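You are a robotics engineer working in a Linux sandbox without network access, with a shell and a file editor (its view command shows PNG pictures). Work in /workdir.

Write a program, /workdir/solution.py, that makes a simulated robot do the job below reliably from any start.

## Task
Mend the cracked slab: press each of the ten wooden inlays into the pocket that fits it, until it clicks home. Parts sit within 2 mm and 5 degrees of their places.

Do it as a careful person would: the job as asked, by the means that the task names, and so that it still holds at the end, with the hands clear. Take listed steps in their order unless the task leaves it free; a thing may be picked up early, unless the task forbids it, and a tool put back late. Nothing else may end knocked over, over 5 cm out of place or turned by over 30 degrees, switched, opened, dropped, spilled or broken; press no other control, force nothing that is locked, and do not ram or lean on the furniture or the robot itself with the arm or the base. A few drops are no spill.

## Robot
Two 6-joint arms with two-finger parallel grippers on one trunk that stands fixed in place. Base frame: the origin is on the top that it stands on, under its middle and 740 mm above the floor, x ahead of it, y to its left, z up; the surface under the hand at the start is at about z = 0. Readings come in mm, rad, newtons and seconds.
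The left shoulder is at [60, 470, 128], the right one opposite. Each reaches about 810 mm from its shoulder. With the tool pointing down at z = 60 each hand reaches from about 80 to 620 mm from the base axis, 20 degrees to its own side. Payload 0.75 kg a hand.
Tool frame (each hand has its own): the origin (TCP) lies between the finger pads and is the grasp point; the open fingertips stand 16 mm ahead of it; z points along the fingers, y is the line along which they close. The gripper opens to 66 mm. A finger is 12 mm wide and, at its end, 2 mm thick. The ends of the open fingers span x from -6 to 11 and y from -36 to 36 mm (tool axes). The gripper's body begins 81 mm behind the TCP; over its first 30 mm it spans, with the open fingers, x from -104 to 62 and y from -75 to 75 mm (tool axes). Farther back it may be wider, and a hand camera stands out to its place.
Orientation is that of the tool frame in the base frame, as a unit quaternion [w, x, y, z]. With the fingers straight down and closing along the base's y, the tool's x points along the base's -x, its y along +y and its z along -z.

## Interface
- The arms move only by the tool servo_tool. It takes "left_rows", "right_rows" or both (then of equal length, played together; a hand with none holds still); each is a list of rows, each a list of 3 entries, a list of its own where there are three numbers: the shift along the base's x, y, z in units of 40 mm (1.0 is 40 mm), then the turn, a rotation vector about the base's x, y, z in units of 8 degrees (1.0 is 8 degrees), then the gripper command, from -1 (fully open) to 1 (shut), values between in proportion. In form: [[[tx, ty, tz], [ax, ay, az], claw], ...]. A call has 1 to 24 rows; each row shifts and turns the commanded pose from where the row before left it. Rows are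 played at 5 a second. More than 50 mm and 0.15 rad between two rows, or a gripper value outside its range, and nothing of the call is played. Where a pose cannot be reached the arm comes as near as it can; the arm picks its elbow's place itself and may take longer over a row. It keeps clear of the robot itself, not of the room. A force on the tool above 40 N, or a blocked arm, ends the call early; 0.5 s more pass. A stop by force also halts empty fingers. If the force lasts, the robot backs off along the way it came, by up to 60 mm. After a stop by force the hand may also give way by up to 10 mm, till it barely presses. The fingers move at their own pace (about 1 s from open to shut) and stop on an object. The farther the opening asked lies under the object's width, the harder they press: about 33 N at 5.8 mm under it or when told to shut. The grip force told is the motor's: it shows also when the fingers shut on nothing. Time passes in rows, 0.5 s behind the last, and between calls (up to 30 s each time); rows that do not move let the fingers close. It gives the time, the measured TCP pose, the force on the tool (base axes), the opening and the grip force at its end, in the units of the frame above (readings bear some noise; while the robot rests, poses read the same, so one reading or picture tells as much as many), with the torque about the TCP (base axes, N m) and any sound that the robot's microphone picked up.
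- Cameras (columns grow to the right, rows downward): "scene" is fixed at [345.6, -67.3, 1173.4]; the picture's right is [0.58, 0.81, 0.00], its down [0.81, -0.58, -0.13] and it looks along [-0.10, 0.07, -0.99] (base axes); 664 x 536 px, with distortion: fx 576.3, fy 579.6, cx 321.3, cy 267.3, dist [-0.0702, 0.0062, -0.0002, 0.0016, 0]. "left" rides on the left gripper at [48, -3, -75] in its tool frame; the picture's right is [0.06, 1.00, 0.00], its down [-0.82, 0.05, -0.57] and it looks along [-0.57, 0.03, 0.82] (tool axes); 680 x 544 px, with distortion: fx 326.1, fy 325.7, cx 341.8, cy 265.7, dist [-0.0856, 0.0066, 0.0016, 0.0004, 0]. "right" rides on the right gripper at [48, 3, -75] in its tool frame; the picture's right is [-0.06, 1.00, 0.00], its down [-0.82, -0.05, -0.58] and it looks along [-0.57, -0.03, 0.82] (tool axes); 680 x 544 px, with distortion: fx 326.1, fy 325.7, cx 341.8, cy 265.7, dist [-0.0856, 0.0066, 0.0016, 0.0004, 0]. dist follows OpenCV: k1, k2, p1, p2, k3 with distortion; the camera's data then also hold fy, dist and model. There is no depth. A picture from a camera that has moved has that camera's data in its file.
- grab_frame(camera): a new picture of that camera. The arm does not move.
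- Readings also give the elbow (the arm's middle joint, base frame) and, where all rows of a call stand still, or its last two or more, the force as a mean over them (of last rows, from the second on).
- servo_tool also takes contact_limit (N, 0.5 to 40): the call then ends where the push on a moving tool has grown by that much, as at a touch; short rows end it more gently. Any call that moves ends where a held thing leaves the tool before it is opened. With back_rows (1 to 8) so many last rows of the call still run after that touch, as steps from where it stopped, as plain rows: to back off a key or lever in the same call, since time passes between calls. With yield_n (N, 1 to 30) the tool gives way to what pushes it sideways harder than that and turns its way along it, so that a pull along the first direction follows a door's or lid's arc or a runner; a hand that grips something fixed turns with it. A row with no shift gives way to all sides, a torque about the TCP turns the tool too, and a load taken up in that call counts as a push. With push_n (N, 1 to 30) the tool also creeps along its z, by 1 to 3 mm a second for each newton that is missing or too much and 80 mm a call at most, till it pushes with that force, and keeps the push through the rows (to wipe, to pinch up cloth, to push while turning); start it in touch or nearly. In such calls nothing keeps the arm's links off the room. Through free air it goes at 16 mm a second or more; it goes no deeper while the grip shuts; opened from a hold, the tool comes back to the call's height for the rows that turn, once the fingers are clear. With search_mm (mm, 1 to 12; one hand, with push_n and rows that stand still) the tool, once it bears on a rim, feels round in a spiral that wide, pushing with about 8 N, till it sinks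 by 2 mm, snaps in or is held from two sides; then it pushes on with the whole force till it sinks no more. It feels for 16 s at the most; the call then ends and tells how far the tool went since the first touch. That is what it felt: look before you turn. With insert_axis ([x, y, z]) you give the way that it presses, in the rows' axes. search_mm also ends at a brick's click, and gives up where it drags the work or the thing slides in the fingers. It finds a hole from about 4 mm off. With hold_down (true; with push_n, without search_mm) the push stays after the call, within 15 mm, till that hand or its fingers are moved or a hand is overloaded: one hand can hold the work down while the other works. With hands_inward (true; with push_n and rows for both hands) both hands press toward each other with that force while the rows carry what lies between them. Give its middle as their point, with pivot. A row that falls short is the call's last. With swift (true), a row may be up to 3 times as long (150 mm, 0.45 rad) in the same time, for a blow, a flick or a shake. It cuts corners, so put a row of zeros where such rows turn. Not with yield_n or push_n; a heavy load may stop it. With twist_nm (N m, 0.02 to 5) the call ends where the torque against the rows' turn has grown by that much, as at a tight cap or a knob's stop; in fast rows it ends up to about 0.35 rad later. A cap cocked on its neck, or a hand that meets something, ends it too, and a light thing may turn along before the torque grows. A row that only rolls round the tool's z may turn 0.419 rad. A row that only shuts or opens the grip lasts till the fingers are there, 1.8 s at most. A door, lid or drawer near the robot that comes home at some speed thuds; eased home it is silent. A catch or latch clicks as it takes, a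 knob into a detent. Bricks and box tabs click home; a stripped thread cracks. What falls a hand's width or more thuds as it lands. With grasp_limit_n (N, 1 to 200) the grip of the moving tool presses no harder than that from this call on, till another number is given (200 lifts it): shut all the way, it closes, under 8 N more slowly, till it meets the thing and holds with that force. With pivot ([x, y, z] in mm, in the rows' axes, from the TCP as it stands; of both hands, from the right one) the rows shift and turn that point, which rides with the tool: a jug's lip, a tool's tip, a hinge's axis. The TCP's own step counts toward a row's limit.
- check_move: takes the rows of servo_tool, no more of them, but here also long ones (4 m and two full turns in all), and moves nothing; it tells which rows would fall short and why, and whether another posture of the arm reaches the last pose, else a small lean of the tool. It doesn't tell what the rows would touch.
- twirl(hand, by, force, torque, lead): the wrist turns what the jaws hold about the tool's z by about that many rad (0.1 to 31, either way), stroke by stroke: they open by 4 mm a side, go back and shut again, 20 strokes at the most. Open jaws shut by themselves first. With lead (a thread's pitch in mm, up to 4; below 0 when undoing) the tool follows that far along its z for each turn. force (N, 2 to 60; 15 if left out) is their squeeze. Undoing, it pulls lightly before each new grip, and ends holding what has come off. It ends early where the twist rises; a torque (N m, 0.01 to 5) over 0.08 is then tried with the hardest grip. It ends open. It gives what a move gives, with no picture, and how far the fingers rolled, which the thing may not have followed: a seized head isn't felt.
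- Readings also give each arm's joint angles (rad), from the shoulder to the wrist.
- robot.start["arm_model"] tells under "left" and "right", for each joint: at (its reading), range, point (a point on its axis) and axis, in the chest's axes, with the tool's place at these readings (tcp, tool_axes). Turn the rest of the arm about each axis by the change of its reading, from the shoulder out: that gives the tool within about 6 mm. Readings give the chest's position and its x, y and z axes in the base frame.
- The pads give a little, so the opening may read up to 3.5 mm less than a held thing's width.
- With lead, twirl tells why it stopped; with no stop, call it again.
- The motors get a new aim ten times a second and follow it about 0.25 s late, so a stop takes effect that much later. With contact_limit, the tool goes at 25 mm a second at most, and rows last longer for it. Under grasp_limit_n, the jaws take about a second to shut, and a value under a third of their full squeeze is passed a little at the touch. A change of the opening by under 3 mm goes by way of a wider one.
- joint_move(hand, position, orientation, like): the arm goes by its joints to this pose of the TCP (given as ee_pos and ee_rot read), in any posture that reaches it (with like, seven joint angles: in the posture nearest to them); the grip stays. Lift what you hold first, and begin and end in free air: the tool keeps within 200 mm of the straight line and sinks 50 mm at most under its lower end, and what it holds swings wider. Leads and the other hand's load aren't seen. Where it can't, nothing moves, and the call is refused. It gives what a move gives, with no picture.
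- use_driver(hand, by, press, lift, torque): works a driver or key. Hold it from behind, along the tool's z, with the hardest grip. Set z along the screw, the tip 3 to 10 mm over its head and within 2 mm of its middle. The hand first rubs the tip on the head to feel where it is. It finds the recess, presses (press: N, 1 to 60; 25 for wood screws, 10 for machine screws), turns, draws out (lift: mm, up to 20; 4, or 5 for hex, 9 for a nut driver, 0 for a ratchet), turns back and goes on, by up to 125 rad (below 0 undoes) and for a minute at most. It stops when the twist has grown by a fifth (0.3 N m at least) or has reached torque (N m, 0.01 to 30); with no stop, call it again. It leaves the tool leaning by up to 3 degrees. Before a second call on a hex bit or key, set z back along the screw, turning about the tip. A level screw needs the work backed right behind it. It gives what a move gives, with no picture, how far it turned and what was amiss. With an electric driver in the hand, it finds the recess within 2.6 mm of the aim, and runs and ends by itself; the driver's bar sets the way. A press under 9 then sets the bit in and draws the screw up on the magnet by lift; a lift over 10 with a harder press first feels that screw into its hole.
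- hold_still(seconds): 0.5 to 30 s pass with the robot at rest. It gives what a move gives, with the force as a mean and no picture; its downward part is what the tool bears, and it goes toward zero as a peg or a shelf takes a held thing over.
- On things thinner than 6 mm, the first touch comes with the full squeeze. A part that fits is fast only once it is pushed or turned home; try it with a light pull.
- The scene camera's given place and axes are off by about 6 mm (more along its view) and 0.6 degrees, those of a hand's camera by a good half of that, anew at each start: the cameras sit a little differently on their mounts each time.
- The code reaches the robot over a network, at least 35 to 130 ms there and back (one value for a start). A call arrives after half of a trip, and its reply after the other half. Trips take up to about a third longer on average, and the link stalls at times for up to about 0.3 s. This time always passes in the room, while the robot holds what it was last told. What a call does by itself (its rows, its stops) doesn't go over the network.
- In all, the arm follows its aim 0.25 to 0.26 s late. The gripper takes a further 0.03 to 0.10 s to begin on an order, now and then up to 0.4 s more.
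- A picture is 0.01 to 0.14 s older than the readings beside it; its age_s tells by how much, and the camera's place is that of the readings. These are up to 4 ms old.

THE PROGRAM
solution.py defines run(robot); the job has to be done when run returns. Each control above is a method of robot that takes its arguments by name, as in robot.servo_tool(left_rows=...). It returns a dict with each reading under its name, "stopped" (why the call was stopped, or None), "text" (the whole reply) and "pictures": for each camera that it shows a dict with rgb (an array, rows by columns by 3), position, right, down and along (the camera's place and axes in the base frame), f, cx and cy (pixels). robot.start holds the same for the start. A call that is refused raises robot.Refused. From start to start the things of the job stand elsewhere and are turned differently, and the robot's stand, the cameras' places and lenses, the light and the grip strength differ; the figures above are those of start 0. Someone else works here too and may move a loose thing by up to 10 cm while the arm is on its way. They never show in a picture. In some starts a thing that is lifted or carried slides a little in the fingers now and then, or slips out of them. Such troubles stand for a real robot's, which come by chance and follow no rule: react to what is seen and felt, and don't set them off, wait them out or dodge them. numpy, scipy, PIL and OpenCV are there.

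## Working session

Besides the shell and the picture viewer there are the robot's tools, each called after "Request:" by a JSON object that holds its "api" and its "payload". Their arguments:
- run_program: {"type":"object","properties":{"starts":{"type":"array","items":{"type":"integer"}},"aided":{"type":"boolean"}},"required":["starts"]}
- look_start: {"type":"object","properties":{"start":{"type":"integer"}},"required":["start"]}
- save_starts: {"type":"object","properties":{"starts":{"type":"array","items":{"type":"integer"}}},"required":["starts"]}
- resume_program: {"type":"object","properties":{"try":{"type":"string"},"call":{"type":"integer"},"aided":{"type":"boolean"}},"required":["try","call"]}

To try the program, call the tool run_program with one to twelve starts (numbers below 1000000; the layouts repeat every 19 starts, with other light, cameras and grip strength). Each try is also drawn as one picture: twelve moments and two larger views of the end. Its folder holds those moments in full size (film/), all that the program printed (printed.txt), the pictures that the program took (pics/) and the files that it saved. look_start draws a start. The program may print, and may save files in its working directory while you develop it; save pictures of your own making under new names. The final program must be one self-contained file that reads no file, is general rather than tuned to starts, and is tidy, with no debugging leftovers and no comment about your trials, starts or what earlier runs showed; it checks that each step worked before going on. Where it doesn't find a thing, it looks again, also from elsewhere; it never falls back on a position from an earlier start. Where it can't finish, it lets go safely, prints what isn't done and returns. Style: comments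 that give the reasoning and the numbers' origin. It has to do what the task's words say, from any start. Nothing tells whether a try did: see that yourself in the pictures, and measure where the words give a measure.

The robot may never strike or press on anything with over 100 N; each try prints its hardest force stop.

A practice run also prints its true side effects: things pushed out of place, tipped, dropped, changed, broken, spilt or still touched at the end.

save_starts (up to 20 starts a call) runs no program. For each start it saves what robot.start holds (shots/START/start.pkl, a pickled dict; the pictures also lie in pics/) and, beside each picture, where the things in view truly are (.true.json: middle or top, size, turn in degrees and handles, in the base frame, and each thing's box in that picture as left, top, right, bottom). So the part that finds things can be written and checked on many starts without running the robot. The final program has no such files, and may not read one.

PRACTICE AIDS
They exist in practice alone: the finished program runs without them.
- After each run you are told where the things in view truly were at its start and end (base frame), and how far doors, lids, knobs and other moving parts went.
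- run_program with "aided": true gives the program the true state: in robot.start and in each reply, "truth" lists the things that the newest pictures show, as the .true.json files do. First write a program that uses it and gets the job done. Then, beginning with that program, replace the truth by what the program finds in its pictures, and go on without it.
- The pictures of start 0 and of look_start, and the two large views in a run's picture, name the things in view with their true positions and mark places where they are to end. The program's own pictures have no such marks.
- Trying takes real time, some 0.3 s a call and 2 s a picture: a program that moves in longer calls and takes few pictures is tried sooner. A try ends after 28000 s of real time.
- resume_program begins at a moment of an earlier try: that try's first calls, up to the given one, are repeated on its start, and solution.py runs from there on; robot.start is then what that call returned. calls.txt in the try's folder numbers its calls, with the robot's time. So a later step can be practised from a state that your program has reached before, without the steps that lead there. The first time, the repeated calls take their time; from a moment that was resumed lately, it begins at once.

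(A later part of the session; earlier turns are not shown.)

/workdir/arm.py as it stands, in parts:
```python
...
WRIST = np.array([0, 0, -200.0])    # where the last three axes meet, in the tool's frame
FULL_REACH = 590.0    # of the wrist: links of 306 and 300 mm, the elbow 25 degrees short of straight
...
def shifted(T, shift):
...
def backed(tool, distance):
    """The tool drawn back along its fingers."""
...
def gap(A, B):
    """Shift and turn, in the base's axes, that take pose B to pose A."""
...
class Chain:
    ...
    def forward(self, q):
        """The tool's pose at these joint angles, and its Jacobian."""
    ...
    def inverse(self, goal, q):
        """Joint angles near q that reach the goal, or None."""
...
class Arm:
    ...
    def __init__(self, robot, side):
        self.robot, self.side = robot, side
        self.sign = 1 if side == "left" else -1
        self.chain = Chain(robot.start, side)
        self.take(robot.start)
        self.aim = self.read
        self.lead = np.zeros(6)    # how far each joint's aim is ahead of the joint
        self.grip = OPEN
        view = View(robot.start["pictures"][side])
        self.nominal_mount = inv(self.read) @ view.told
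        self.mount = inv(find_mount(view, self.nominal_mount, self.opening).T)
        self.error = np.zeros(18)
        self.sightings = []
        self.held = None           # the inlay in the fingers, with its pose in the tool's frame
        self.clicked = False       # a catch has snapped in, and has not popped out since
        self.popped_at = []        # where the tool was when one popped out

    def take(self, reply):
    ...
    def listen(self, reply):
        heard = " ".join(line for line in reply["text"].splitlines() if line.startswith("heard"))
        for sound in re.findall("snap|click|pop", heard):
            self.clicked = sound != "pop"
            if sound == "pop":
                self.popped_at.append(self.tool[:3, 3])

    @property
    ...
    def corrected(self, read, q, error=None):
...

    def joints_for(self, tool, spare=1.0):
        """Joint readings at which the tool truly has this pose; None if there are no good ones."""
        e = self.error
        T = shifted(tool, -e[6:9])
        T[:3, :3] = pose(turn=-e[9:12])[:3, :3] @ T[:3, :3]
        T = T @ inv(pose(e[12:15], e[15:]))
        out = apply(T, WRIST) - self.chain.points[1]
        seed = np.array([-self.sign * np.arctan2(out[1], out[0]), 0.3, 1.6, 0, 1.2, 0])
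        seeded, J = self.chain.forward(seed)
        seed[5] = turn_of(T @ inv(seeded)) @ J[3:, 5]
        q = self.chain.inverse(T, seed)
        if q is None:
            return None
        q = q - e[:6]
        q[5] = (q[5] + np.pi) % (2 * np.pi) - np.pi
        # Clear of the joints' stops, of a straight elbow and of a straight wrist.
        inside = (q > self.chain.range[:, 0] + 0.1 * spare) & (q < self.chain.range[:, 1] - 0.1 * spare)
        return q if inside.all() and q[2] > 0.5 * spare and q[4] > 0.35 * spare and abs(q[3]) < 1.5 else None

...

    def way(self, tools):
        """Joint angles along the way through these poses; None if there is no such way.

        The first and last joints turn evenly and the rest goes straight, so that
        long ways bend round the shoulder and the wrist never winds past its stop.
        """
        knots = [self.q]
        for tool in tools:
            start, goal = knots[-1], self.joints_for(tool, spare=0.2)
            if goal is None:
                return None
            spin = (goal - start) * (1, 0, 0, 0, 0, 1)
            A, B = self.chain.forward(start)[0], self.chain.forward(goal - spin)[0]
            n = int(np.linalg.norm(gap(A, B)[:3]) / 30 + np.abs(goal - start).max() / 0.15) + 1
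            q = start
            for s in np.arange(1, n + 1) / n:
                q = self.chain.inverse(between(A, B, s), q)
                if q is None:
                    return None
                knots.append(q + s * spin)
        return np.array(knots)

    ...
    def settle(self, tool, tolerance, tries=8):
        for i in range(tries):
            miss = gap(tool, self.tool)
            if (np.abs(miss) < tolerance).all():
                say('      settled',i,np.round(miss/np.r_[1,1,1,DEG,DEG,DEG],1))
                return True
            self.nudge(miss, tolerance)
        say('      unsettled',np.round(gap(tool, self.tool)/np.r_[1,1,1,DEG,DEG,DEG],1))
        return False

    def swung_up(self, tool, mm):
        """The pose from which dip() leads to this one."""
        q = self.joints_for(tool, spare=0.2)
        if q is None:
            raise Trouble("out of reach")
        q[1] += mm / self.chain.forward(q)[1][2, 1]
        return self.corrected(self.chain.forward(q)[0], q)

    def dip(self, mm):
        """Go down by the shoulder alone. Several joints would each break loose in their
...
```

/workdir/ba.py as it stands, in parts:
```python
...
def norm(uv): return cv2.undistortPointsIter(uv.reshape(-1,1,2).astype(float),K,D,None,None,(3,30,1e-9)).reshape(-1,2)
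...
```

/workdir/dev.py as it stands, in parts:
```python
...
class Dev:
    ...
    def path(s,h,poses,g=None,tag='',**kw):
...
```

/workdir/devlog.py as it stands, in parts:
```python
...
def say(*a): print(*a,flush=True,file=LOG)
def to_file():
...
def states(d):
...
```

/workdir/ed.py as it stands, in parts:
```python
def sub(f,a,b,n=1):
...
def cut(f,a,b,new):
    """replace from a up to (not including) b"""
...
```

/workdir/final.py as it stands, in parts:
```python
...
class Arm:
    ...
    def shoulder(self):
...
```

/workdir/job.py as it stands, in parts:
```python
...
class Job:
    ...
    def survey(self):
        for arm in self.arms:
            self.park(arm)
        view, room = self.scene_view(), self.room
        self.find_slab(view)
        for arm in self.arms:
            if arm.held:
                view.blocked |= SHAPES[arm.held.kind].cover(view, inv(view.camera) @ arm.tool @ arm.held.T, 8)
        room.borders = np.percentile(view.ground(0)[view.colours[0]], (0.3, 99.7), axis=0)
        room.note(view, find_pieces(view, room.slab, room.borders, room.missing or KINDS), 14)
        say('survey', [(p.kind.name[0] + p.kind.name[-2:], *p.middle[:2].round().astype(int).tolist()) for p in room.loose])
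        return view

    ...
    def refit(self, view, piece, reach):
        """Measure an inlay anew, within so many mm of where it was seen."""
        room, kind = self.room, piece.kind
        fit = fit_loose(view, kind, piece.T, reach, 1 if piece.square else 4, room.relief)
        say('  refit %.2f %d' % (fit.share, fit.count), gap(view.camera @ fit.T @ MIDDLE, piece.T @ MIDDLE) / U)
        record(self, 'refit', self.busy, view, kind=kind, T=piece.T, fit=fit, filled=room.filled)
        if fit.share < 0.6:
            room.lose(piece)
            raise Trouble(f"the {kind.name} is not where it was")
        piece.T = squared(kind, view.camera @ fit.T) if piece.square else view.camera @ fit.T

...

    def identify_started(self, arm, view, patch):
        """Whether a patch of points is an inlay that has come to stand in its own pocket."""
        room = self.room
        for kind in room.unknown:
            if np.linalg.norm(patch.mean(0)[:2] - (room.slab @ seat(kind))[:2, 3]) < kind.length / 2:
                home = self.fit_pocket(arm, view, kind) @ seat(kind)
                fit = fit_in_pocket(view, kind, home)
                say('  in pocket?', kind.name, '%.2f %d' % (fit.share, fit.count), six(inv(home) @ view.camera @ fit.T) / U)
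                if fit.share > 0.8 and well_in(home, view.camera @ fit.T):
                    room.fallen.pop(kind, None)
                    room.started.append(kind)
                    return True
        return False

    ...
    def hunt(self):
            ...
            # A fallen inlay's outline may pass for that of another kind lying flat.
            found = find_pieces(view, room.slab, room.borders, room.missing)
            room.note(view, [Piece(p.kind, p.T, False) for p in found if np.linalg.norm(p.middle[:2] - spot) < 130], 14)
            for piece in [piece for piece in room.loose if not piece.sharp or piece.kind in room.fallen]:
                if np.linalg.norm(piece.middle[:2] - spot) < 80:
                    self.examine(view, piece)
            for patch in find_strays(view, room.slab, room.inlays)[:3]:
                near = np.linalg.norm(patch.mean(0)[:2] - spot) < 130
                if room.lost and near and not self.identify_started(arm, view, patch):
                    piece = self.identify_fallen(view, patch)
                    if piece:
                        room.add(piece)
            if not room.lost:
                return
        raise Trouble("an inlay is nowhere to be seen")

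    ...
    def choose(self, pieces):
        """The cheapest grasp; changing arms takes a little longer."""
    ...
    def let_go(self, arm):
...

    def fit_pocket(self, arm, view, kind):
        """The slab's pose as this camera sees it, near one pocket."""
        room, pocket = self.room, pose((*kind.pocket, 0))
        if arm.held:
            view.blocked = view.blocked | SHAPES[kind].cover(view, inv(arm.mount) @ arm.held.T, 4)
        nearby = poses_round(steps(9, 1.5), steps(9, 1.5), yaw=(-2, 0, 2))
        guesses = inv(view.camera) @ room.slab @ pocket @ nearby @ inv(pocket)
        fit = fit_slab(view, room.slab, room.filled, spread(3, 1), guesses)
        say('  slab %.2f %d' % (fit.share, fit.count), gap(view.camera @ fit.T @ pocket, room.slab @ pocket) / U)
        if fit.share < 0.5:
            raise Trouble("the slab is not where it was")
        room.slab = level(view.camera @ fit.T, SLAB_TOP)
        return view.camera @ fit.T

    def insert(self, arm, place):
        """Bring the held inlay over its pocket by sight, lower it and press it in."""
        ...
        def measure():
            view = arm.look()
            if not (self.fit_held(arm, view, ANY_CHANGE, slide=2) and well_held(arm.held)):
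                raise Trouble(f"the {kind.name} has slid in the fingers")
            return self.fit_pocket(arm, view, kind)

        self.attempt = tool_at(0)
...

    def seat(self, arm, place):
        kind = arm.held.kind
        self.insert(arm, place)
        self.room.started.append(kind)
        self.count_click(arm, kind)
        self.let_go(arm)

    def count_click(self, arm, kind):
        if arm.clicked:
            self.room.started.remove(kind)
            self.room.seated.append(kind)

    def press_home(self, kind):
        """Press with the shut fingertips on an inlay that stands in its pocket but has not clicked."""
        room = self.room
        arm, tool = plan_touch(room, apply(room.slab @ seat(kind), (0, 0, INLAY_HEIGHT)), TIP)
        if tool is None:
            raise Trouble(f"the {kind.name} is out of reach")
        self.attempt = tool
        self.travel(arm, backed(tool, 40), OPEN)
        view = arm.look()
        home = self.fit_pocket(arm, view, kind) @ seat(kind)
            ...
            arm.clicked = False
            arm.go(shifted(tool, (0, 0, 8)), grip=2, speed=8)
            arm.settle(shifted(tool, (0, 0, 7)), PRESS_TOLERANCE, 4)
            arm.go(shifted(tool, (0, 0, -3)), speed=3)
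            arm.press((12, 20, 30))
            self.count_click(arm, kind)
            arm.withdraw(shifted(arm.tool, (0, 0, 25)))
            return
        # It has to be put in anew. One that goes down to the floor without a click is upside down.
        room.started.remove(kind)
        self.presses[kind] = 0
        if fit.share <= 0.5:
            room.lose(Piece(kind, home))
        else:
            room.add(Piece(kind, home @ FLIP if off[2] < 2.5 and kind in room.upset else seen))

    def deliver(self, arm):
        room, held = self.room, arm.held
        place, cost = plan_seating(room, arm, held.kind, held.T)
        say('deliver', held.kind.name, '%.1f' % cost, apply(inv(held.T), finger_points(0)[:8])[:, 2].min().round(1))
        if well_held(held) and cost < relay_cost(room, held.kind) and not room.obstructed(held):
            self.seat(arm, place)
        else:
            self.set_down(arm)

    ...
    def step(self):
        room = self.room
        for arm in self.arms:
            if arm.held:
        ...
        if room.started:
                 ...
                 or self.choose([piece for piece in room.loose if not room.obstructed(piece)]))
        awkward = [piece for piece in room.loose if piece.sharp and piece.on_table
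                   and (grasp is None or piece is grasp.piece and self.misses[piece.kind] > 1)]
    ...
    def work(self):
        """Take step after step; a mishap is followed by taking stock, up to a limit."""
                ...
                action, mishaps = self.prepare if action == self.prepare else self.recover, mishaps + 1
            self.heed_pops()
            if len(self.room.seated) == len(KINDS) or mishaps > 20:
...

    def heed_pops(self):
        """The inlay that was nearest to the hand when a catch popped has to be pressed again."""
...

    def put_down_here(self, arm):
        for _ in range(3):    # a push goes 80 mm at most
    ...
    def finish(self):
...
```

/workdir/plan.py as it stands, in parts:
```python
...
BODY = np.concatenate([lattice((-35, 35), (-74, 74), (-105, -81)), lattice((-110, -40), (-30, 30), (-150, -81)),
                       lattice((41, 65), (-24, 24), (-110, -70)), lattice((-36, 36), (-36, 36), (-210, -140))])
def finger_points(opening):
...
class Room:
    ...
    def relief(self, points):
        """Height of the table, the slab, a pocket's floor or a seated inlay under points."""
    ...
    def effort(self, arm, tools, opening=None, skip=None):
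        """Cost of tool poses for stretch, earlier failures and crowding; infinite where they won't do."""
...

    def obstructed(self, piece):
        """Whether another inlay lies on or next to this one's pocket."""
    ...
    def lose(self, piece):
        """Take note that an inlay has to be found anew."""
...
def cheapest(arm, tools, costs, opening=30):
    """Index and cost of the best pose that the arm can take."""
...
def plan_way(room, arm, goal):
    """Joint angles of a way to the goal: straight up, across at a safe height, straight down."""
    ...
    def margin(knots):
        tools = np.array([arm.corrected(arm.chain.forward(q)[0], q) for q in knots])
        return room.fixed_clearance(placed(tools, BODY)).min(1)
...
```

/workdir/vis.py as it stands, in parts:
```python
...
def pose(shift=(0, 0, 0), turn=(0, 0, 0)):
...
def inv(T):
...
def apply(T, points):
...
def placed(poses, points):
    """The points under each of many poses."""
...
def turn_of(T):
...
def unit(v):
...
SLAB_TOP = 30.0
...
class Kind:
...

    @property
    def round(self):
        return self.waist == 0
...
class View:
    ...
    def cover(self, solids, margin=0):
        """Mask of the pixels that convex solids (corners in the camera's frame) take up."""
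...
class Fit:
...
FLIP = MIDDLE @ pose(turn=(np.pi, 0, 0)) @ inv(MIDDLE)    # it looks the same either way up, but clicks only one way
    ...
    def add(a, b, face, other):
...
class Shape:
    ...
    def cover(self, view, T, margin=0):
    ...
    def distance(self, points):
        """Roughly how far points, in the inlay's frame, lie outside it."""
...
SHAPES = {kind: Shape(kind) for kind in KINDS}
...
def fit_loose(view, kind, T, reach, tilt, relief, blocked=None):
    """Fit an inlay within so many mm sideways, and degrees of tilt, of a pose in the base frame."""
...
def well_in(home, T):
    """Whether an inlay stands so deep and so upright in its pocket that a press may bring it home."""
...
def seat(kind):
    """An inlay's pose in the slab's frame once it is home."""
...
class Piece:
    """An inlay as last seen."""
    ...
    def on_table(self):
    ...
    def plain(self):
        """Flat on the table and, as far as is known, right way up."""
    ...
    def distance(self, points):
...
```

```bash
cd /workdir && python - <<'E'
from ed import *
# sounds
sub('arm.py',"        self.popped_at = []        # where the tool was when one popped out\n","        self.sounds = []           # whether a catch snapped or popped, and where the tool was then\n")
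sub('arm.py',"""            if sound == "pop":
                self.popped_at.append(self.tool[:3, 3])
""","""            self.sounds.append((self.clicked, self.tool[:3, 3]))
""")
cut('job.py',"    def seat(self, arm, place):","    def press_home(","")
sub('job.py',"            self.count_click(arm, kind)\n","")
sub('job.py',"""            self.seat(arm, place)
""","""            self.insert(arm, place)
            room.started.append(held.kind)
            self.let_go(arm)
""")
sub('job.py',"self.heed_pops()","self.heed_sounds()")
cut('job.py',"    def heed_pops(self):","    def put_down_here(",'''    def heed_sounds(self):
        """A catch that has snapped or popped belongs to the inlay that was nearest to the hand."""
        room = self.room
        for arm in self.arms:
            while arm.sounds:
                snapped, place = arm.sounds.pop(0)
                place = np.r_[place[:2], SLAB_TOP]
                nearest = min(room.inlays, key=lambda piece: piece.distance(place), default=None)
                before, after = (room.started, room.seated) if snapped else (room.seated, room.started)
                if nearest and nearest.kind in before and nearest.distance(place) < 20:
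                    before.remove(nearest.kind)
                    after.append(nearest.kind)

''')
cut('job.py',"        # It has to be put in anew.","    def deliver(",'''        room.started.remove(kind)
        self.presses[kind] = 0
        if fit.share <= 0.5:
            room.lose(Piece(kind, home))
        elif off[2] > 2.5 or not well_in(home, seen):    # it has to be put in anew
            room.add(Piece(kind, seen))
        elif kind in room.upset:    # on the pocket's floor without a click, so upside down
            room.add(Piece(kind, home @ FLIP))
        else:    # on the floor, right way up and pressed with 30 N: its catch had taken unheard
            room.seated.append(kind)

''')
# pocketed pieces
sub('job.py',"""    def fit_pocket(self, arm, view, kind):""","""    def fit_pocket(self, view, kind):""")
sub('job.py',"""        if arm.held:
            view.blocked = view.blocked | SHAPES[kind].cover(view, inv(arm.mount) @ arm.held.T, 4)
        nearby""","""        nearby""")
sub('job.py',"""            return self.fit_pocket(arm, view, kind)
""","""            view.blocked |= SHAPES[kind].cover(view, inv(arm.mount) @ arm.held.T, 4)
            return self.fit_pocket(view, kind)
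""")
sub('job.py',"self.fit_pocket(arm, view, kind)","self.fit_pocket(view, kind)",0)
sub('job.py',"def identify_started(self, arm, view, patch)","def identify_started(self, view, patch)")
sub('job.py',"self.identify_started(arm, view, patch)","self.identify_started(view, patch)")
sub('job.py',"""        room, kind = self.room, piece.kind
        fit = fit_loose(view, kind, piece.T, reach,""","""        room, kind = self.room, piece.kind
        if room.in_pocket(piece):    # there it shows too little of itself, but stays with the slab
            on_slab = inv(room.slab) @ piece.T
            piece.T = self.fit_pocket(view, kind) @ on_slab
            return
        fit = fit_loose(view, kind, piece.T, reach,""")
sub('plan.py',"""    def obstructed(self, piece):""","""    def in_pocket(self, piece):
        x, y, z = apply(inv(self.slab), piece.middle) - (*piece.kind.pocket, 0)
        return np.hypot(x, y) < 3 and z < 8

    def obstructed(self, piece):""")
cut('vis.py',"    @property\n    def on_table(self):","    @property\n    def plain(","")
sub('job.py',"piece.sharp and piece.on_table","piece.sharp and room.relief(piece.middle) == 0")
# wrist stops
cut('arm.py',"    def joints_for(self, tool, spare=1.0):","    def way(self, tools):",'''    def solve(self, tool):
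        """Joint readings, within their ranges or not, at which the tool truly has this pose; None if there are none."""
        e = self.error
        T = shifted(tool, -e[6:9])
        T[:3, :3] = pose(turn=-e[9:12])[:3, :3] @ T[:3, :3]
        T = T @ inv(pose(e[12:15], e[15:]))
        out = apply(T, WRIST) - self.chain.points[1]
        seed = np.array([-self.sign * np.arctan2(out[1], out[0]), 0.3, 1.6, 0, 1.2, 0])
        seeded, J = self.chain.forward(seed)
        seed[5] = turn_of(T @ inv(seeded)) @ J[3:, 5]
        q = self.chain.inverse(T, seed)
        if q is None:
            return None
        q = q - e[:6]
        q[5] = (q[5] + np.pi) % (2 * np.pi) - np.pi
        return q

    def eased(self, q, spare):
        """The nearest joint readings that are clear of the stops, of a straight elbow and of a straight wrist."""
        low = np.maximum(self.chain.range[:, 0] + 0.1 * spare, (-4, -4, 0.5 * spare, -1.5, 0.35 * spare, -4))
        high = np.minimum(self.chain.range[:, 1] - 0.1 * spare, (4, 4, 4, 1.5, 4, 4))
        return np.clip(q, low, high)

    def joints_for(self, tool, spare=1.0):
        """Good joint readings for this pose of the tool; None if there are none."""
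        q = self.solve(tool)
        return q if q is not None and (q == self.eased(q, spare)).all() else None

    def tool_at(self, q):
        return self.corrected(self.chain.forward(q)[0], q)

    def within_reach(self, tool):
        """The pose, drawn level towards the shoulder and turned away from the joints' stops as far as need be."""
        for _ in range(8):
            out = apply(tool, WRIST) - self.shoulder
            excess = np.linalg.norm(out[:2]) - np.sqrt(FULL_REACH ** 2 - out[2] ** 2)
            tool = shifted(tool, np.r_[-max(excess, 0) * unit(out[:2]), 0])
            q = self.solve(tool)
            if q is None or (q == self.eased(q, 0.3)).all():
                break
            tool = pose(tool[:3, 3], turn_of(self.tool_at(self.eased(q, 0.7))))
        return tool

''')
sub('arm.py',"        return self.corrected(self.chain.forward(q)[0], q)\n\n    def dip","        return self.tool_at(q)\n\n    def dip")
sub('plan.py',"np.array([arm.corrected(arm.chain.forward(q)[0], q) for q in knots])","np.array([arm.tool_at(q) for q in knots])")
sub('arm.py',"for i in range(tries):","for _ in range(tries):"); sub('arm.py',"say('      settled',i,","say('      settled',_,")
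E
grep -n "tool_at" job.py | head -3; python - <<'E'
import sys; sys.path.insert(0,'/workdir')
from devlog import *
from job import *
import clumsy
np.set_printoptions(precision=2,suppress=True)
S=states('/workdir/runs/032_start1041')
j=pickle.loads(S[863]); a=j.arms[1]
for dz in (0,20,50,100,200):
    T=a.within_reach(shifted(a.tool,(0,0,dz))); print(dz,gap(T,a.tool)/U,a.joints_for(T,.2))
g=j.choose(j.room.loose); k=plan_way(j.room,g.arm,g.arm.within_reach(backed(g.piece.T@g.tool,70))); print(k[::3]); print(np.array([a.tool_at(q)[:3,3] for q in k[::3]]))
E
```

```text
402:        def tool_at(height):
419:        self.attempt = tool_at(0)
420:        self.travel(arm, tool_at(24))
0 [0. 0. 0. 0. 0. 0.] [ 0.19  0.88  1.16  0.37  2.1  -2.72]
20 [ 0.  0. 20.  0.  0.  0.] [ 0.19  0.84  1.15  0.38  2.13 -2.71]
50 [ 0.    0.   50.    0.22 -3.55 -1.3 ] [ 0.19  0.75  1.18  0.39  2.13 -2.69]
100 [  0.     0.   100.     0.93  -9.36  -3.95] [ 0.18  0.62  1.2   0.41  2.13 -2.64]
200 [  0.     0.   200.     5.24 -20.97 -13.77] [ 0.12  0.39  1.17  0.54  2.12 -2.51]
[[ 0.19  0.88  1.16  0.37  2.1  -2.72]
 [ 0.19  0.77  1.18  0.38  2.13 -2.69]
 [ 0.33  0.6   1.38  0.14  1.93 -2.6 ]
 [ 0.48  0.41  1.61 -0.07  1.68 -2.43]
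 [ 0.63  0.22  1.87 -0.26  1.41 -2.2 ]
 [ 0.76  0.03  2.14 -0.48  1.13 -1.91]
 [ 0.85 -0.14  2.41 -0.79  0.84 -1.51]]
[[ 415.   -333.94   32.88]
 [ 415.   -333.94   75.87]
 [ 389.51 -326.32   75.73]
 [ 367.62 -321.47   76.12]
 [ 349.14 -318.57   76.66]
 [ 333.9  -317.04   76.93]
 [ 321.79 -316.54   76.39]]
```

```bash
cd /workdir && cat > tw.py <<'E'
"""from random working postures: is there always a way up and to the parking place?"""
from devlog import *
from job import *
import clumsy
np.set_printoptions(precision=2,suppress=True)
j=pickle.loads(states('/workdir/runs/032_start1041')[863]); room=j.room; room.loose=[]
rnd=np.random.default_rng(1); n=0; bad=Counter(); low=[]
while n<600:
    a=j.arms[rnd.integers(2)]
    lean=unit(np.r_[rnd.normal(size=2),0])*rnd.uniform(0,55)*DEG
    T=pose((rnd.uniform(60,620),rnd.uniform(-550,550),rnd.uniform(15,60)),lean)@pose(turn=(0,0,rnd.uniform(-3.14,3.14)))@DOWN
    if not np.isfinite(room.effort(a,T[None])[0]) or cheapest(a,T[None],[0])[0] is None: continue
    n+=1; a.q=a.joints_for(T); a.read=a.chain.forward(a.q)[0]; a.opening=40
    for name,G in (('back',backed(T,32)),('up',shifted(T,(0,0,25)))):
        k=a.way([a.within_reach(G)])
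        if k is None: bad[name]+=1; print(name,a.q)
        elif np.abs(k[-1]-k[0]).max()>1: bad[name+'spin']+=1; print(name,'spin',a.q,k[-1])
    try:
        k=plan_way(room,a,pose((*a.shoulder[:2]+(230,0),260))@DOWN)
        tools=np.array([a.tool_at(q) for q in k]); z=placed(tools,np.concatenate([BODY,finger_points(40)]))[...,2].min(1)
        moved=np.maximum(np.linalg.norm(tools[:,:2,3]-T[:2,3],axis=1)/25,np.abs(k[:,5]-k[0,5])/.5)>1
        if z[moved].min()<50: bad['low']+=1; print('low',a.q,z[moved].min())
    except Trouble: bad['park']+=1; print('park',a.q,six(T)/U)
print(bad)
E
time python tw.py
```

```text
Traceback (most recent call last):
  File "/workdir/tw.py", line 22, in <module>
    if z[moved].min()<50: bad['low']+=1; print('low',a.q,z[moved].min())
       ~~~~~~~~~~~~^^
ValueError: zero-size array to reduction operation minimum which has no identity

real	0m12.563s
user	0m12.512s
sys	0m0.080s
```

```bash
cd /workdir && sed -i 's/if z\[moved\].min()<50/if moved.any() and z[moved].min()<50/' tw.py && time python tw.py
```

```text
low [ 0.6   0.49  1.74 -0.98  0.41 -2.86] 23.437395225129706
low [ 0.35  0.01  2.44 -1.16  0.66 -2.78] 25.035923755609822
Counter({'low': 2})
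real	0m50.763s
user	0m50.450s
sys	0m0.039s
```

Request:
{"api": "run_program", "payload": {"starts": [1041,1060,1063,1065,1066,1067,1068,1069,1070,1072]}}

```text
start 1041: the program ran to its end; ended at 1056 s after 630 calls; force stops 0; side effects: none; picture: runs/033_start1041/film.png
truly, at the start (base frame, mm): butterfly inlay middle [551.0, -68.0, 11.0], turned -167.0 degrees; butterfly inlay middle [165.0, 274.0, 11.0], turned -81.0 degrees; butterfly inlay middle [272.0, 265.0, 11.0], turned 12.0 degrees; butterfly inlay middle [338.0, -318.0, 11.0], turned 59.0 degrees; butterfly inlay middle [541.0, 89.0, 11.0], turned 67.0 degrees; butterfly inlay middle [440.0, -342.0, 11.0], turned -71.0 degrees; butterfly inlay middle [360.0, 239.0, 11.0], turned 75.0 degrees; round inlay middle [122.0, 65.0, 11.0], turned 69.0 degrees; round inlay middle [185.0, -159.0, 11.0], turned 171.0 degrees; round inlay middle [218.0, -6.0, 11.0], turned -3.0 degrees; cracked slab middle [368.0, -50.0, 15.0], turned -90.0 degrees
truly, at the end (base frame, mm): butterfly inlay middle [373.0, 135.0, 29.0], turned 90.0 degrees; butterfly inlay middle [357.0, 80.0, 29.0], turned 90.0 degrees; butterfly inlay middle [364.0, 26.0, 29.0], turned 90.0 degrees; butterfly inlay middle [364.0, -26.0, 29.0], turned 90.0 degrees; butterfly inlay middle [380.0, -78.0, 29.0], turned 90.0 degrees; butterfly inlay middle [370.0, -130.0, 29.0], turned 90.0 degrees; butterfly inlay middle [369.0, -178.0, 29.0], turned -90.0 degrees; round inlay middle [409.0, -232.0, 29.0], turned -30.0 degrees; round inlay middle [327.0, -226.0, 29.0], turned 174.0 degrees; round inlay middle [432.0, -28.0, 29.0], turned 88.0 degrees
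Trying again: dropped on purpose
Trying again: the butterfly 56 has slid in the fingers
Trying again: the butterfly 64 has slid in the fingers
Trying again: dropped on purpose
Trying again: dropped on purpose
Trying again: the round 16 has slid in the fingers
Trying again: the round 16 has slid in the fingers
Trying again: the round 16 has swung in the fingers
Trying again: the round 16 has slid in the fingers
Trying again: dropped on purpose
Trying again: stopped in row 1 (left hand): the held thing left the tool; the commanded pose is now the measured one
Trying again: stopped in row 13 (right hand): the held thing left the tool; the commanded pose is now the measured one
All ten inlays are home.

start 1060: the program ran to its end; ended at 703 s after 422 calls; force stops 0; side effects: none; picture: runs/033_start1060/film.png
truly, at the start (base frame, mm): butterfly inlay middle [551.0, -68.0, 11.0], turned -167.0 degrees; butterfly inlay middle [165.0, 274.0, 11.0], turned -81.0 degrees; butterfly inlay middle [272.0, 265.0, 11.0], turned 12.0 degrees; butterfly inlay middle [337.0, -318.0, 11.0], turned 59.0 degrees; butterfly inlay middle [541.0, 89.0, 11.0], turned 67.0 degrees; butterfly inlay middle [440.0, -342.0, 11.0], turned -71.0 degrees; butterfly inlay middle [360.0, 238.0, 11.0], turned 75.0 degrees; round inlay middle [122.0, 65.0, 11.0], turned 69.0 degrees; round inlay middle [185.0, -159.0, 11.0], turned 171.0 degrees; round inlay middle [218.0, -6.0, 11.0], turned -3.0 degrees; cracked slab middle [368.0, -50.0, 15.0], turned -90.0 degrees
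truly, at the end (base frame, mm): butterfly inlay middle [373.0, 135.0, 29.0], turned -90.0 degrees; butterfly inlay middle [357.0, 80.0, 29.0], turned -90.0 degrees; butterfly inlay middle [364.0, 26.0, 29.0], turned 90.0 degrees; butterfly inlay middle [365.0, -26.0, 29.0], turned 90.0 degrees; butterfly inlay middle [380.0, -78.0, 29.0], turned 90.0 degrees; butterfly inlay middle [371.0, -130.0, 29.0], turned -91.0 degrees; butterfly inlay middle [370.0, -178.0, 29.0], turned -91.0 degrees; round inlay middle [410.0, -232.0, 29.0], turned 180.0 degrees; round inlay middle [328.0, -226.0, 29.0], turned 177.0 degrees; round inlay middle [432.0, -28.0, 29.0], turned -128.0 degrees
Trying again: dropped on purpose
Trying again: dropped on purpose
Trying again: dropped on purpose
Trying again: dropped on purpose
All ten inlays are home.

start 1063: the program ran to its end; ended at 1045 s after 653 calls; force stops 0; side effects: none; picture: runs/033_start1063/film.png
truly, at the start (base frame, mm): butterfly inlay middle [50.0, -273.0, 11.0], turned 171.0 degrees; butterfly inlay middle [62.0, 185.0, 11.0], turned -122.0 degrees; butterfly inlay middle [359.0, 480.0, 11.0], turned 120.0 degrees; butterfly inlay middle [216.0, -300.0, 11.0], turned -62.0 degrees; butterfly inlay middle [223.0, 379.0, 11.0], turned 141.0 degrees; butterfly inlay middle [449.0, -262.0, 11.0], turned -10.0 degrees; butterfly inlay middle [66.0, 89.0, 11.0], turned 29.0 degrees; round inlay middle [270.0, 295.0, 11.0], turned 143.0 degrees; round inlay middle [447.0, -326.0, 11.0], turned 0.0 degrees; round inlay middle [399.0, -246.0, 11.0], turned 125.0 degrees; cracked slab middle [318.0, 0.0, 15.0], turned -90.0 degrees
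truly, at the end (base frame, mm): butterfly inlay middle [323.0, 185.0, 29.0], turned -90.0 degrees; butterfly inlay middle [307.0, 130.0, 29.0], turned 90.0 degrees; butterfly inlay middle [314.0, 76.0, 29.0], turned 90.0 degrees; butterfly inlay middle [315.0, 24.0, 29.0], turned 90.0 degrees; butterfly inlay middle [330.0, -28.0, 29.0], turned -90.0 degrees; butterfly inlay middle [320.0, -80.0, 29.0], turned -90.0 degrees; butterfly inlay middle [320.0, -128.0, 29.0], turned 90.0 degrees; round inlay middle [359.0, -182.0, 29.0], turned -10.0 degrees; round inlay middle [277.0, -176.0, 29.0], turned 116.0 degrees; round inlay middle [382.0, 22.0, 29.0], turned -129.0 degrees
Trying again: dropped on purpose
Trying again: the round 16 has slid in the fingers
Trying again: the round 16 has slid in the fingers
Trying again: dropped on purpose
Trying again: dropped on purpose
Trying again: dropped on purpose
All ten inlays are home.

start 1065: the program ran to its end; ended at 1028 s after 621 calls; force stops 0; side effects: none; picture: runs/033_start1065/film.png
truly, at the start (base frame, mm): butterfly inlay middle [288.0, -440.0, 11.0], turned -41.0 degrees; butterfly inlay middle [234.0, 536.0, 11.0], turned 19.0 degrees; butterfly inlay middle [492.0, 92.0, 11.0], turned 101.0 degrees; butterfly inlay middle [127.0, -64.0, 11.0], turned 110.0 degrees; butterfly inlay middle [409.0, 353.0, 11.0], turned 133.0 degrees; butterfly inlay middle [384.0, -365.0, 11.0], turned -109.0 degrees; butterfly inlay middle [181.0, 295.0, 11.0], turned -164.0 degrees; round inlay middle [114.0, 116.0, 11.0], turned -10.0 degrees; round inlay middle [450.0, -259.0, 11.0], turned -126.0 degrees; round inlay middle [496.0, -46.0, 11.0], turned 82.0 degrees; cracked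 slab middle [318.0, 50.0, 15.0], turned -90.0 degrees
truly, at the end (base frame, mm): 
Trying again: dropped on purpose
Trying again: dropped on purpose
Trying again: dropped on purpose
Trying again: dropped on purpose
Trying again: the round 16 has slid in the fingers
Trying again: the round 16 has swung in the fingers
Trying again: the inlay is not where it was
All ten inlays are home.

start 1066: the program ran to its end; ended at 732 s after 482 calls; force stops 0; side effects: none; picture: runs/033_start1066/film.png
truly, at the start (base frame, mm): butterfly inlay middle [451.0, -347.0, 11.0], turned -15.0 degrees; butterfly inlay middle [200.0, 201.0, 11.0], turned -75.0 degrees; butterfly inlay middle [377.0, 515.0, 11.0], turned -48.0 degrees; butterfly inlay middle [419.0, -174.0, 11.0], turned -107.0 degrees; butterfly inlay middle [272.0, 452.0, 11.0], turned 29.0 degrees; butterfly inlay middle [533.0, 197.0, 11.0], turned 25.0 degrees; butterfly inlay middle [584.0, 389.0, 11.0], turned -58.0 degrees; round inlay middle [418.0, 388.0, 11.0], turned 147.0 degrees; round inlay middle [655.0, -185.0, 11.0], turned 55.0 degrees; round inlay middle [235.0, 139.0, 11.0], turned -74.0 degrees; cracked slab middle [368.0, 100.0, 15.0], turned -90.0 degrees
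truly, at the end (base frame, mm): butterfly inlay middle [373.0, 285.0, 29.0], turned -90.0 degrees; butterfly inlay middle [357.0, 230.0, 29.0], turned -90.0 degrees; butterfly inlay middle [364.0, 176.0, 29.0], turned 90.0 degrees; butterfly inlay middle [365.0, 124.0, 29.0], turned -91.0 degrees; butterfly inlay middle [380.0, 72.0, 29.0], turned 90.0 degrees; butterfly inlay middle [371.0, 20.0, 29.0], turned 90.0 degrees; butterfly inlay middle [370.0, -28.0, 29.0], turned -90.0 degrees; round inlay middle [410.0, -82.0, 29.0], turned -125.0 degrees; round inlay middle [328.0, -76.0, 29.0], turned 105.0 degrees; round inlay middle [432.0, 122.0, 29.0], turned 45.0 degrees
Trying again: dropped on purpose
Trying again: dropped on purpose
Trying again: dropped on purpose
Trying again: dropped on purpose
All ten inlays are home.

start 1067: the program ran to its end; ended at 814 s after 513 calls; force stops 0; side effects: none; picture: runs/033_start1067/film.png
truly, at the start (base frame, mm): butterfly inlay middle [226.0, -440.0, 11.0], turned -122.0 degrees; butterfly inlay middle [259.0, 470.0, 11.0], turned -106.0 degrees; butterfly inlay middle [201.0, 293.0, 11.0], turned 168.0 degrees; butterfly inlay middle [425.0, -355.0, 11.0], turned 74.0 degrees; butterfly inlay middle [374.0, 328.0, 11.0], turned -83.0 degrees; butterfly inlay middle [501.0, -114.0, 11.0], turned -95.0 degrees; butterfly inlay middle [506.0, 88.0, 11.0], turned 13.0 degrees; round inlay middle [107.0, 166.0, 11.0], turned 13.0 degrees; round inlay middle [117.0, -237.0, 11.0], turned 174.0 degrees; round inlay middle [344.0, -449.0, 11.0], turned 54.0 degrees; cracked slab middle [318.0, 0.0, 15.0], turned -90.0 degrees
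truly, at the end (base frame, mm): 
Trying again: dropped on purpose
Trying again: dropped on purpose
Trying again: dropped on purpose
Trying again: dropped on purpose
Trying again: the fingers don't get round the round 30
Trying again: the fingers don't get round the round 30
Trying again: stopped in row 1 (left hand): the held thing left the tool; the commanded pose is now the measured one
All ten inlays are home.

start 1068: the program ran to its end; ended at 779 s after 478 calls; force stops 0; side effects: none; picture: runs/033_start1068/film.png
truly, at the start (base frame, mm): butterfly inlay middle [572.0, -122.0, 11.0], turned 67.0 degrees; butterfly inlay middle [126.0, 188.0, 11.0], turned -137.0 degrees; butterfly inlay middle [627.0, 69.0, 11.0], turned 111.0 degrees; butterfly inlay middle [208.0, -514.0, 11.0], turned -22.0 degrees; butterfly inlay middle [454.0, 356.0, 11.0], turned -1.0 degrees; butterfly inlay middle [420.0, -459.0, 11.0], turned 27.0 degrees; butterfly inlay middle [296.0, 231.0, 11.0], turned 108.0 degrees; round inlay middle [229.0, 243.0, 11.0], turned 88.0 degrees; round inlay middle [385.0, -396.0, 11.0], turned 10.0 degrees; round inlay middle [512.0, 34.0, 11.0], turned -13.0 degrees; cracked slab middle [368.0, -50.0, 15.0], turned -90.0 degrees
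truly, at the end (base frame, mm): 
Trying again: dropped on purpose
Trying again: dropped on purpose
Trying again: dropped on purpose
Trying again: dropped on purpose
All ten inlays are home.

start 1069: the program ran to its end; ended at 1050 s after 635 calls; force stops 0; side effects: none; picture: runs/033_start1069/film.png
truly, at the start (base frame, mm): butterfly inlay middle [504.0, -486.0, 11.0], turned -153.0 degrees; butterfly inlay middle [128.0, 62.0, 11.0], turned -135.0 degrees; butterfly inlay middle [360.0, 232.0, 11.0], turned -144.0 degrees; butterfly inlay middle [190.0, -14.0, 11.0], turned 79.0 degrees; butterfly inlay middle [253.0, 259.0, 11.0], turned 109.0 degrees; butterfly inlay middle [447.0, -365.0, 11.0], turned -132.0 degrees; butterfly inlay middle [406.0, 325.0, 11.0], turned -41.0 degrees; round inlay middle [592.0, -69.0, 11.0], turned 118.0 degrees; round inlay middle [392.0, -489.0, 11.0], turned -43.0 degrees; round inlay middle [338.0, -295.0, 11.0], turned -87.0 degrees; cracked slab middle [368.0, -50.0, 15.0], turned -90.0 degrees
truly, at the end (base frame, mm): butterfly inlay middle [374.0, 136.0, 29.0], turned 90.0 degrees; butterfly inlay middle [358.0, 81.0, 29.0], turned -90.0 degrees; butterfly inlay middle [365.0, 27.0, 29.0], turned -90.0 degrees; butterfly inlay middle [366.0, -25.0, 29.0], turned 90.0 degrees; butterfly inlay middle [381.0, -77.0, 29.0], turned -90.0 degrees; butterfly inlay middle [372.0, -129.0, 29.0], turned 90.0 degrees; butterfly inlay middle [371.0, -177.0, 29.0], turned -90.0 degrees; round inlay middle [411.0, -231.0, 29.0], turned 5.0 degrees; round inlay middle [329.0, -225.0, 29.0], turned -43.0 degrees; round inlay middle [433.0, -27.0, 29.0], turned 116.0 degrees
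Trying again: dropped on purpose
Trying again: dropped on purpose
Trying again: dropped on purpose
Trying again: dropped on purpose
All ten inlays are home.

start 1070: the program ran to its end; ended at 988 s after 598 calls; force stops 0; side effects: none; picture: runs/033_start1070/film.png
truly, at the start (base frame, mm): butterfly inlay middle [559.0, -90.0, 11.0], turned 91.0 degrees; butterfly inlay middle [447.0, 230.0, 11.0], turned 106.0 degrees; butterfly inlay middle [162.0, 6.0, 11.0], turned 116.0 degrees; butterfly inlay middle [122.0, -171.0, 11.0], turned -11.0 degrees; butterfly inlay middle [413.0, 358.0, 11.0], turned 122.0 degrees; butterfly inlay middle [269.0, -468.0, 11.0], turned -121.0 degrees; butterfly inlay middle [344.0, 187.0, 11.0], turned 9.0 degrees; round inlay middle [133.0, 161.0, 11.0], turned -56.0 degrees; round inlay middle [307.0, -396.0, 11.0], turned -41.0 degrees; round inlay middle [513.0, -314.0, 11.0], turned 171.0 degrees; cracked slab middle [318.0, -100.0, 15.0], turned -90.0 degrees
truly, at the end (base frame, mm): butterfly inlay middle [323.0, 87.0, 29.0], turned 90.0 degrees; butterfly inlay middle [307.0, 32.0, 29.0], turned 90.0 degrees; butterfly inlay middle [315.0, -22.0, 29.0], turned 91.0 degrees; butterfly inlay middle [316.0, -74.0, 29.0], turned -90.0 degrees; butterfly inlay middle [332.0, -126.0, 29.0], turned 91.0 degrees; butterfly inlay middle [323.0, -178.0, 29.0], turned 90.0 degrees; butterfly inlay middle [322.0, -226.0, 29.0], turned -89.0 degrees; round inlay middle [363.0, -280.0, 29.0], turned 93.0 degrees; round inlay middle [281.0, -274.0, 29.0], turned 158.0 degrees; round inlay middle [383.0, -76.0, 29.0], turned -106.0 degrees; cracked slab middle [319.0, -98.0, 15.0], turned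 -90.0 degrees
Trying again: dropped on purpose
Trying again: dropped on purpose
Trying again: dropped on purpose
Trying again: the butterfly 40 is not where it was
Trying again: dropped on purpose
Trying again: the round 30 has slid in the fingers
Trying again: the round 30 has swung in the fingers
All ten inlays are home.

start 1072: the program ran to its end; ended at 879 s after 525 calls; force stops 0; side effects: none; picture: runs/033_start1072/film.png
truly, at the start (base frame, mm): butterfly inlay middle [106.0, -244.0, 11.0], turned -31.0 degrees; butterfly inlay middle [143.0, 173.0, 11.0], turned -106.0 degrees; butterfly inlay middle [327.0, 308.0, 11.0], turned -162.0 degrees; butterfly inlay middle [328.0, -320.0, 11.0], turned -123.0 degrees; butterfly inlay middle [147.0, 249.0, 11.0], turned 14.0 degrees; butterfly inlay middle [501.0, -99.0, 11.0], turned 133.0 degrees; butterfly inlay middle [592.0, 181.0, 11.0], turned -127.0 degrees; round inlay middle [93.0, 79.0, 11.0], turned 13.0 degrees; round inlay middle [440.0, -276.0, 11.0], turned 126.0 degrees; round inlay middle [91.0, -1.0, 11.0], turned 73.0 degrees; cracked slab middle [318.0, 0.0, 15.0], turned -90.0 degrees
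truly, at the end (base frame, mm): butterfly inlay middle [323.0, 188.0, 29.0], turned -90.0 degrees; butterfly inlay middle [307.0, 133.0, 29.0], turned 90.0 degrees; butterfly inlay middle [314.0, 79.0, 29.0], turned 90.0 degrees; butterfly inlay middle [315.0, 27.0, 29.0], turned -90.0 degrees; butterfly inlay middle [330.0, -25.0, 29.0], turned -90.0 degrees; butterfly inlay middle [321.0, -77.0, 29.0], turned 90.0 degrees; butterfly inlay middle [320.0, -125.0, 29.0], turned 90.0 degrees; round inlay middle [360.0, -179.0, 29.0], turned 91.0 degrees; round inlay middle [278.0, -173.0, 29.0], turned -113.0 degrees; round inlay middle [382.0, 25.0, 29.0], turned 162.0 degrees
Trying again: the butterfly 80 is not where it was
Trying again: dropped on purpose
Trying again: the round 16 does not go into its pocket
Trying again: the round 16 has swung in the fingers
Trying again: dropped on purpose
Trying again: dropped on purpose
Trying again: dropped on purpose
All ten inlays are home.
```

```bash
cd /workdir && cat > ends.py <<'E'
"""the end views of some tries, side by side"""
import sys,cv2,numpy as np
ims=[]
for d in sys.argv[1:]:
    im=cv2.imread(f'runs/{d}/film.png')[600:,:640].copy(); cv2.putText(im,d,(5,20),0,.6,(255,255,255),2); ims.append(im)
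while len(ims)%2: ims.append(0*ims[0])
cv2.imwrite('v/a.png',np.vstack([np.hstack(ims[i:i+2]) for i in range(0,len(ims),2)]))
E
ls runs/033_start1065/film; python ends.py 033_start1065 033_start1067 033_start1068 033_start1069
```

```text
00_0s.png
01_49s.png
02_88s.png
03_145s.png
04_209s.png
05_309s.png
06_405s.png
07_547s.png
08_641s.png
09_795s.png
10_879s.png
11_1028s.png
```

View /workdir/v/a.png

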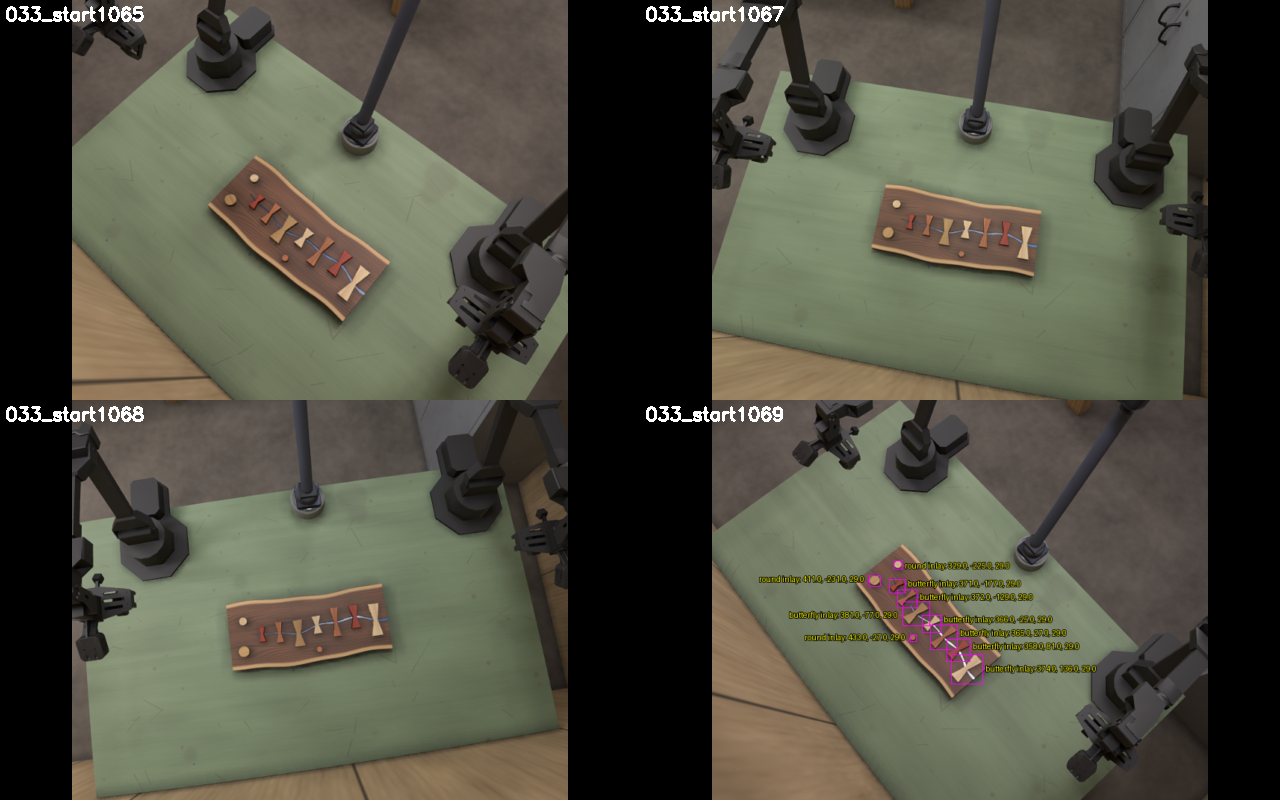

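```bash
cd /workdir && python - <<'E'
import glob,cv2,numpy as np,re,os
rows=[]
for d in sorted(glob.glob('runs/0[23]*_start*')):
    f=d+'/film.png'
    if not os.path.exists(f): continue
    im=cv2.imread(f)[600:].astype(int); m=(im[...,0]>200)&(im[...,2]>200)&(im[...,1]<90)
    p=open(d+'/printed.txt').read().strip().split('\n')[-1] if os.path.exists(d+'/printed.txt') else ''
    s=int(d.split('start')[1]); rows.append((s%19,s,d[5:8],int(m[:,:640].sum()),int(m[:,640:].sum()),p[:22]))
for r in sorted(rows):
    if r[5].startswith('All'): print(r)
E
```

```text
(0, 114, '023', 81, 6, 'All ten inlays are hom')
(0, 1007, '025', 29, 3, 'All ten inlays are hom')
(0, 1045, '030', 0, 0, 'All ten inlays are hom')
(1, 1008, '025', 132, 2, 'All ten inlays are hom')
(1, 1027, '029', 26, 3, 'All ten inlays are hom')
(1, 1065, '033', 0, 0, 'All ten inlays are hom')
(2, 1009, '025', 111, 2, 'All ten inlays are hom')
(2, 1047, '030', 73, 1, 'All ten inlays are hom')
(2, 1066, '033', 25, 1, 'All ten inlays are hom')
(3, 117, '023', 0, 0, 'All ten inlays are hom')
(3, 1010, '025', 71, 5, 'All ten inlays are hom')
(3, 1029, '029', 92, 5, 'All ten inlays are hom')
(3, 1067, '033', 0, 0, 'All ten inlays are hom')
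(4, 118, '020', 40, 16, 'All ten inlays are hom')
(4, 1011, '025', 58, 14, 'All ten inlays are hom')
(4, 1068, '033', 0, 0, 'All ten inlays are hom')
(5, 1012, '025', 75, 7, 'All ten inlays are hom')
(5, 1050, '030', 82, 18, 'All ten inlays are hom')
(5, 1069, '033', 56, 15, 'All ten inlays are hom')
(6, 1013, '025', 53, 275, 'All ten inlays are hom')
(6, 1032, '029', 282, 215, 'All ten inlays are hom')
(6, 1070, '033', 413, 335, 'All ten inlays are hom')
(7, 102, '020', 27, 26, 'All ten inlays are hom')
(7, 1014, '025', 43, 17, 'All ten inlays are hom')
(7, 1052, '032', 49, 24, 'All ten inlays are hom')
(8, 1015, '025', 38, 2, 'All ten inlays are hom')
(8, 1034, '029', 50, 8, 'All ten inlays are hom')
(8, 1072, '033', 18, 3, 'All ten inlays are hom')
(9, 104, '020', 67, 202, 'All ten inlays are hom')
(9, 1016, '025', 57, 138, 'All ten inlays are hom')
(9, 1035, '029', 318, 45, 'All ten inlays are hom')
(9, 1054, '032', 116, 191, 'All ten inlays are hom')
(10, 1017, '025', 77, 14, 'All ten inlays are hom')
(10, 1036, '029', 53, 9, 'All ten inlays are hom')
(11, 106, '020', 0, 0, 'All ten inlays are hom')
(11, 106, '022', 0, 0, 'All ten inlays are hom')
(11, 1018, '025', 29, 25, 'All ten inlays are hom')
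(11, 1056, '032', 41, 13, 'All ten inlays are hom')
(12, 107, '020', 217, 179, 'All ten inlays are hom')
(12, 107, '022', 403, 188, 'All ten inlays are hom')
(12, 1019, '028', 154, 211, 'All ten inlays are hom')
(12, 1057, '032', 146, 180, 'All ten inlays are hom')
(13, 1020, '029', 97, 4, 'All ten inlays are hom')
(13, 1058, '032', 37, 6, 'All ten inlays are hom')
(14, 109, '020', 36, 1, 'All ten inlays are hom')
(14, 109, '022', 57, 2, 'All ten inlays are hom')
(14, 1021, '029', 44, 2, 'All ten inlays are hom')
(14, 1040, '032', 32, 5, 'All ten inlays are hom')
(15, 1022, '029', 42, 9, 'All ten inlays are hom')
(15, 1041, '033', 14, 24, 'All ten inlays are hom')
(15, 1060, '033', 68, 11, 'All ten inlays are hom')
(16, 1023, '029', 43, 1, 'All ten inlays are hom')
(16, 1061, '032', 79, 4, 'All ten inlays are hom')
(17, 1024, '029', 36, 3, 'All ten inlays are hom')
(17, 1043, '030', 84, 5, 'All ten inlays are hom')
(18, 1025, '029', 36, 6, 'All ten inlays are hom')
(18, 1063, '033', 76, 4, 'All ten inlays are hom')
```

```bash
cd /workdir && tail -2 runs/033_start1068/calls.txt && cat > solution.py <<'E'
import numpy as np
def show(tag,r):
    t=r.get('truth') or []
    t=t.get('things',t) if isinstance(t,dict) else t
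    print(tag,[(x.get('name'),np.round(x.get('centre',x.get('middle',[0]))).tolist()) for x in t] if t and isinstance(t[0],dict) else t)
def run(robot):
    show('start',robot.start)
    for c in ('scene','left','right'): show(c,robot.grab_frame(camera=c))
    robot.servo_tool(right_rows=[[[0,1,0],[0,0,0],-1]]*7)
    for c in ('right','scene'): show(c,robot.grab_frame(camera=c))
E
```

```text
477 775.6 s servo_tool
478 778.9 s servo_tool
```

Request:
{"api": "resume_program", "payload": {"try": "033_start1068", "call": 478, "aided": true}}

```text
start 1068: the program ran to its end; ended at 781 s after 6 calls; force stops 0; side effects: none; picture: runs/034_start1068/film.png
truly, at the start (base frame, mm): butterfly inlay middle [572.0, -122.0, 11.0], turned 67.0 degrees; butterfly inlay middle [126.0, 188.0, 11.0], turned -137.0 degrees; butterfly inlay middle [627.0, 69.0, 11.0], turned 111.0 degrees; butterfly inlay middle [208.0, -514.0, 11.0], turned -22.0 degrees; butterfly inlay middle [454.0, 356.0, 11.0], turned -1.0 degrees; butterfly inlay middle [420.0, -459.0, 11.0], turned 27.0 degrees; butterfly inlay middle [296.0, 231.0, 11.0], turned 108.0 degrees; round inlay middle [229.0, 243.0, 11.0], turned 88.0 degrees; round inlay middle [385.0, -396.0, 11.0], turned 10.0 degrees; round inlay middle [512.0, 34.0, 11.0], turned -13.0 degrees; cracked slab middle [368.0, -50.0, 15.0], turned -90.0 degrees
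truly, at the end (base frame, mm): 
start []
scene []
left []
right []
right []
scene []
```

```bash
cd /workdir && cat > solution.py <<'E'
import sys; sys.path.insert(0,'/workdir')
import job, devlog
class J(job.Job):
    def step(self):
        if not any(a.held for a in self.arms): self.robot.grab_frame(camera='scene')
        super().step()
def run(robot):
    devlog.to_file(); job.print=devlog.both
    j=J(devlog.Spy(robot)); j.work(); j.finish(); j.robot.grab_frame(camera='scene')
E
```

```text
(no output)
```

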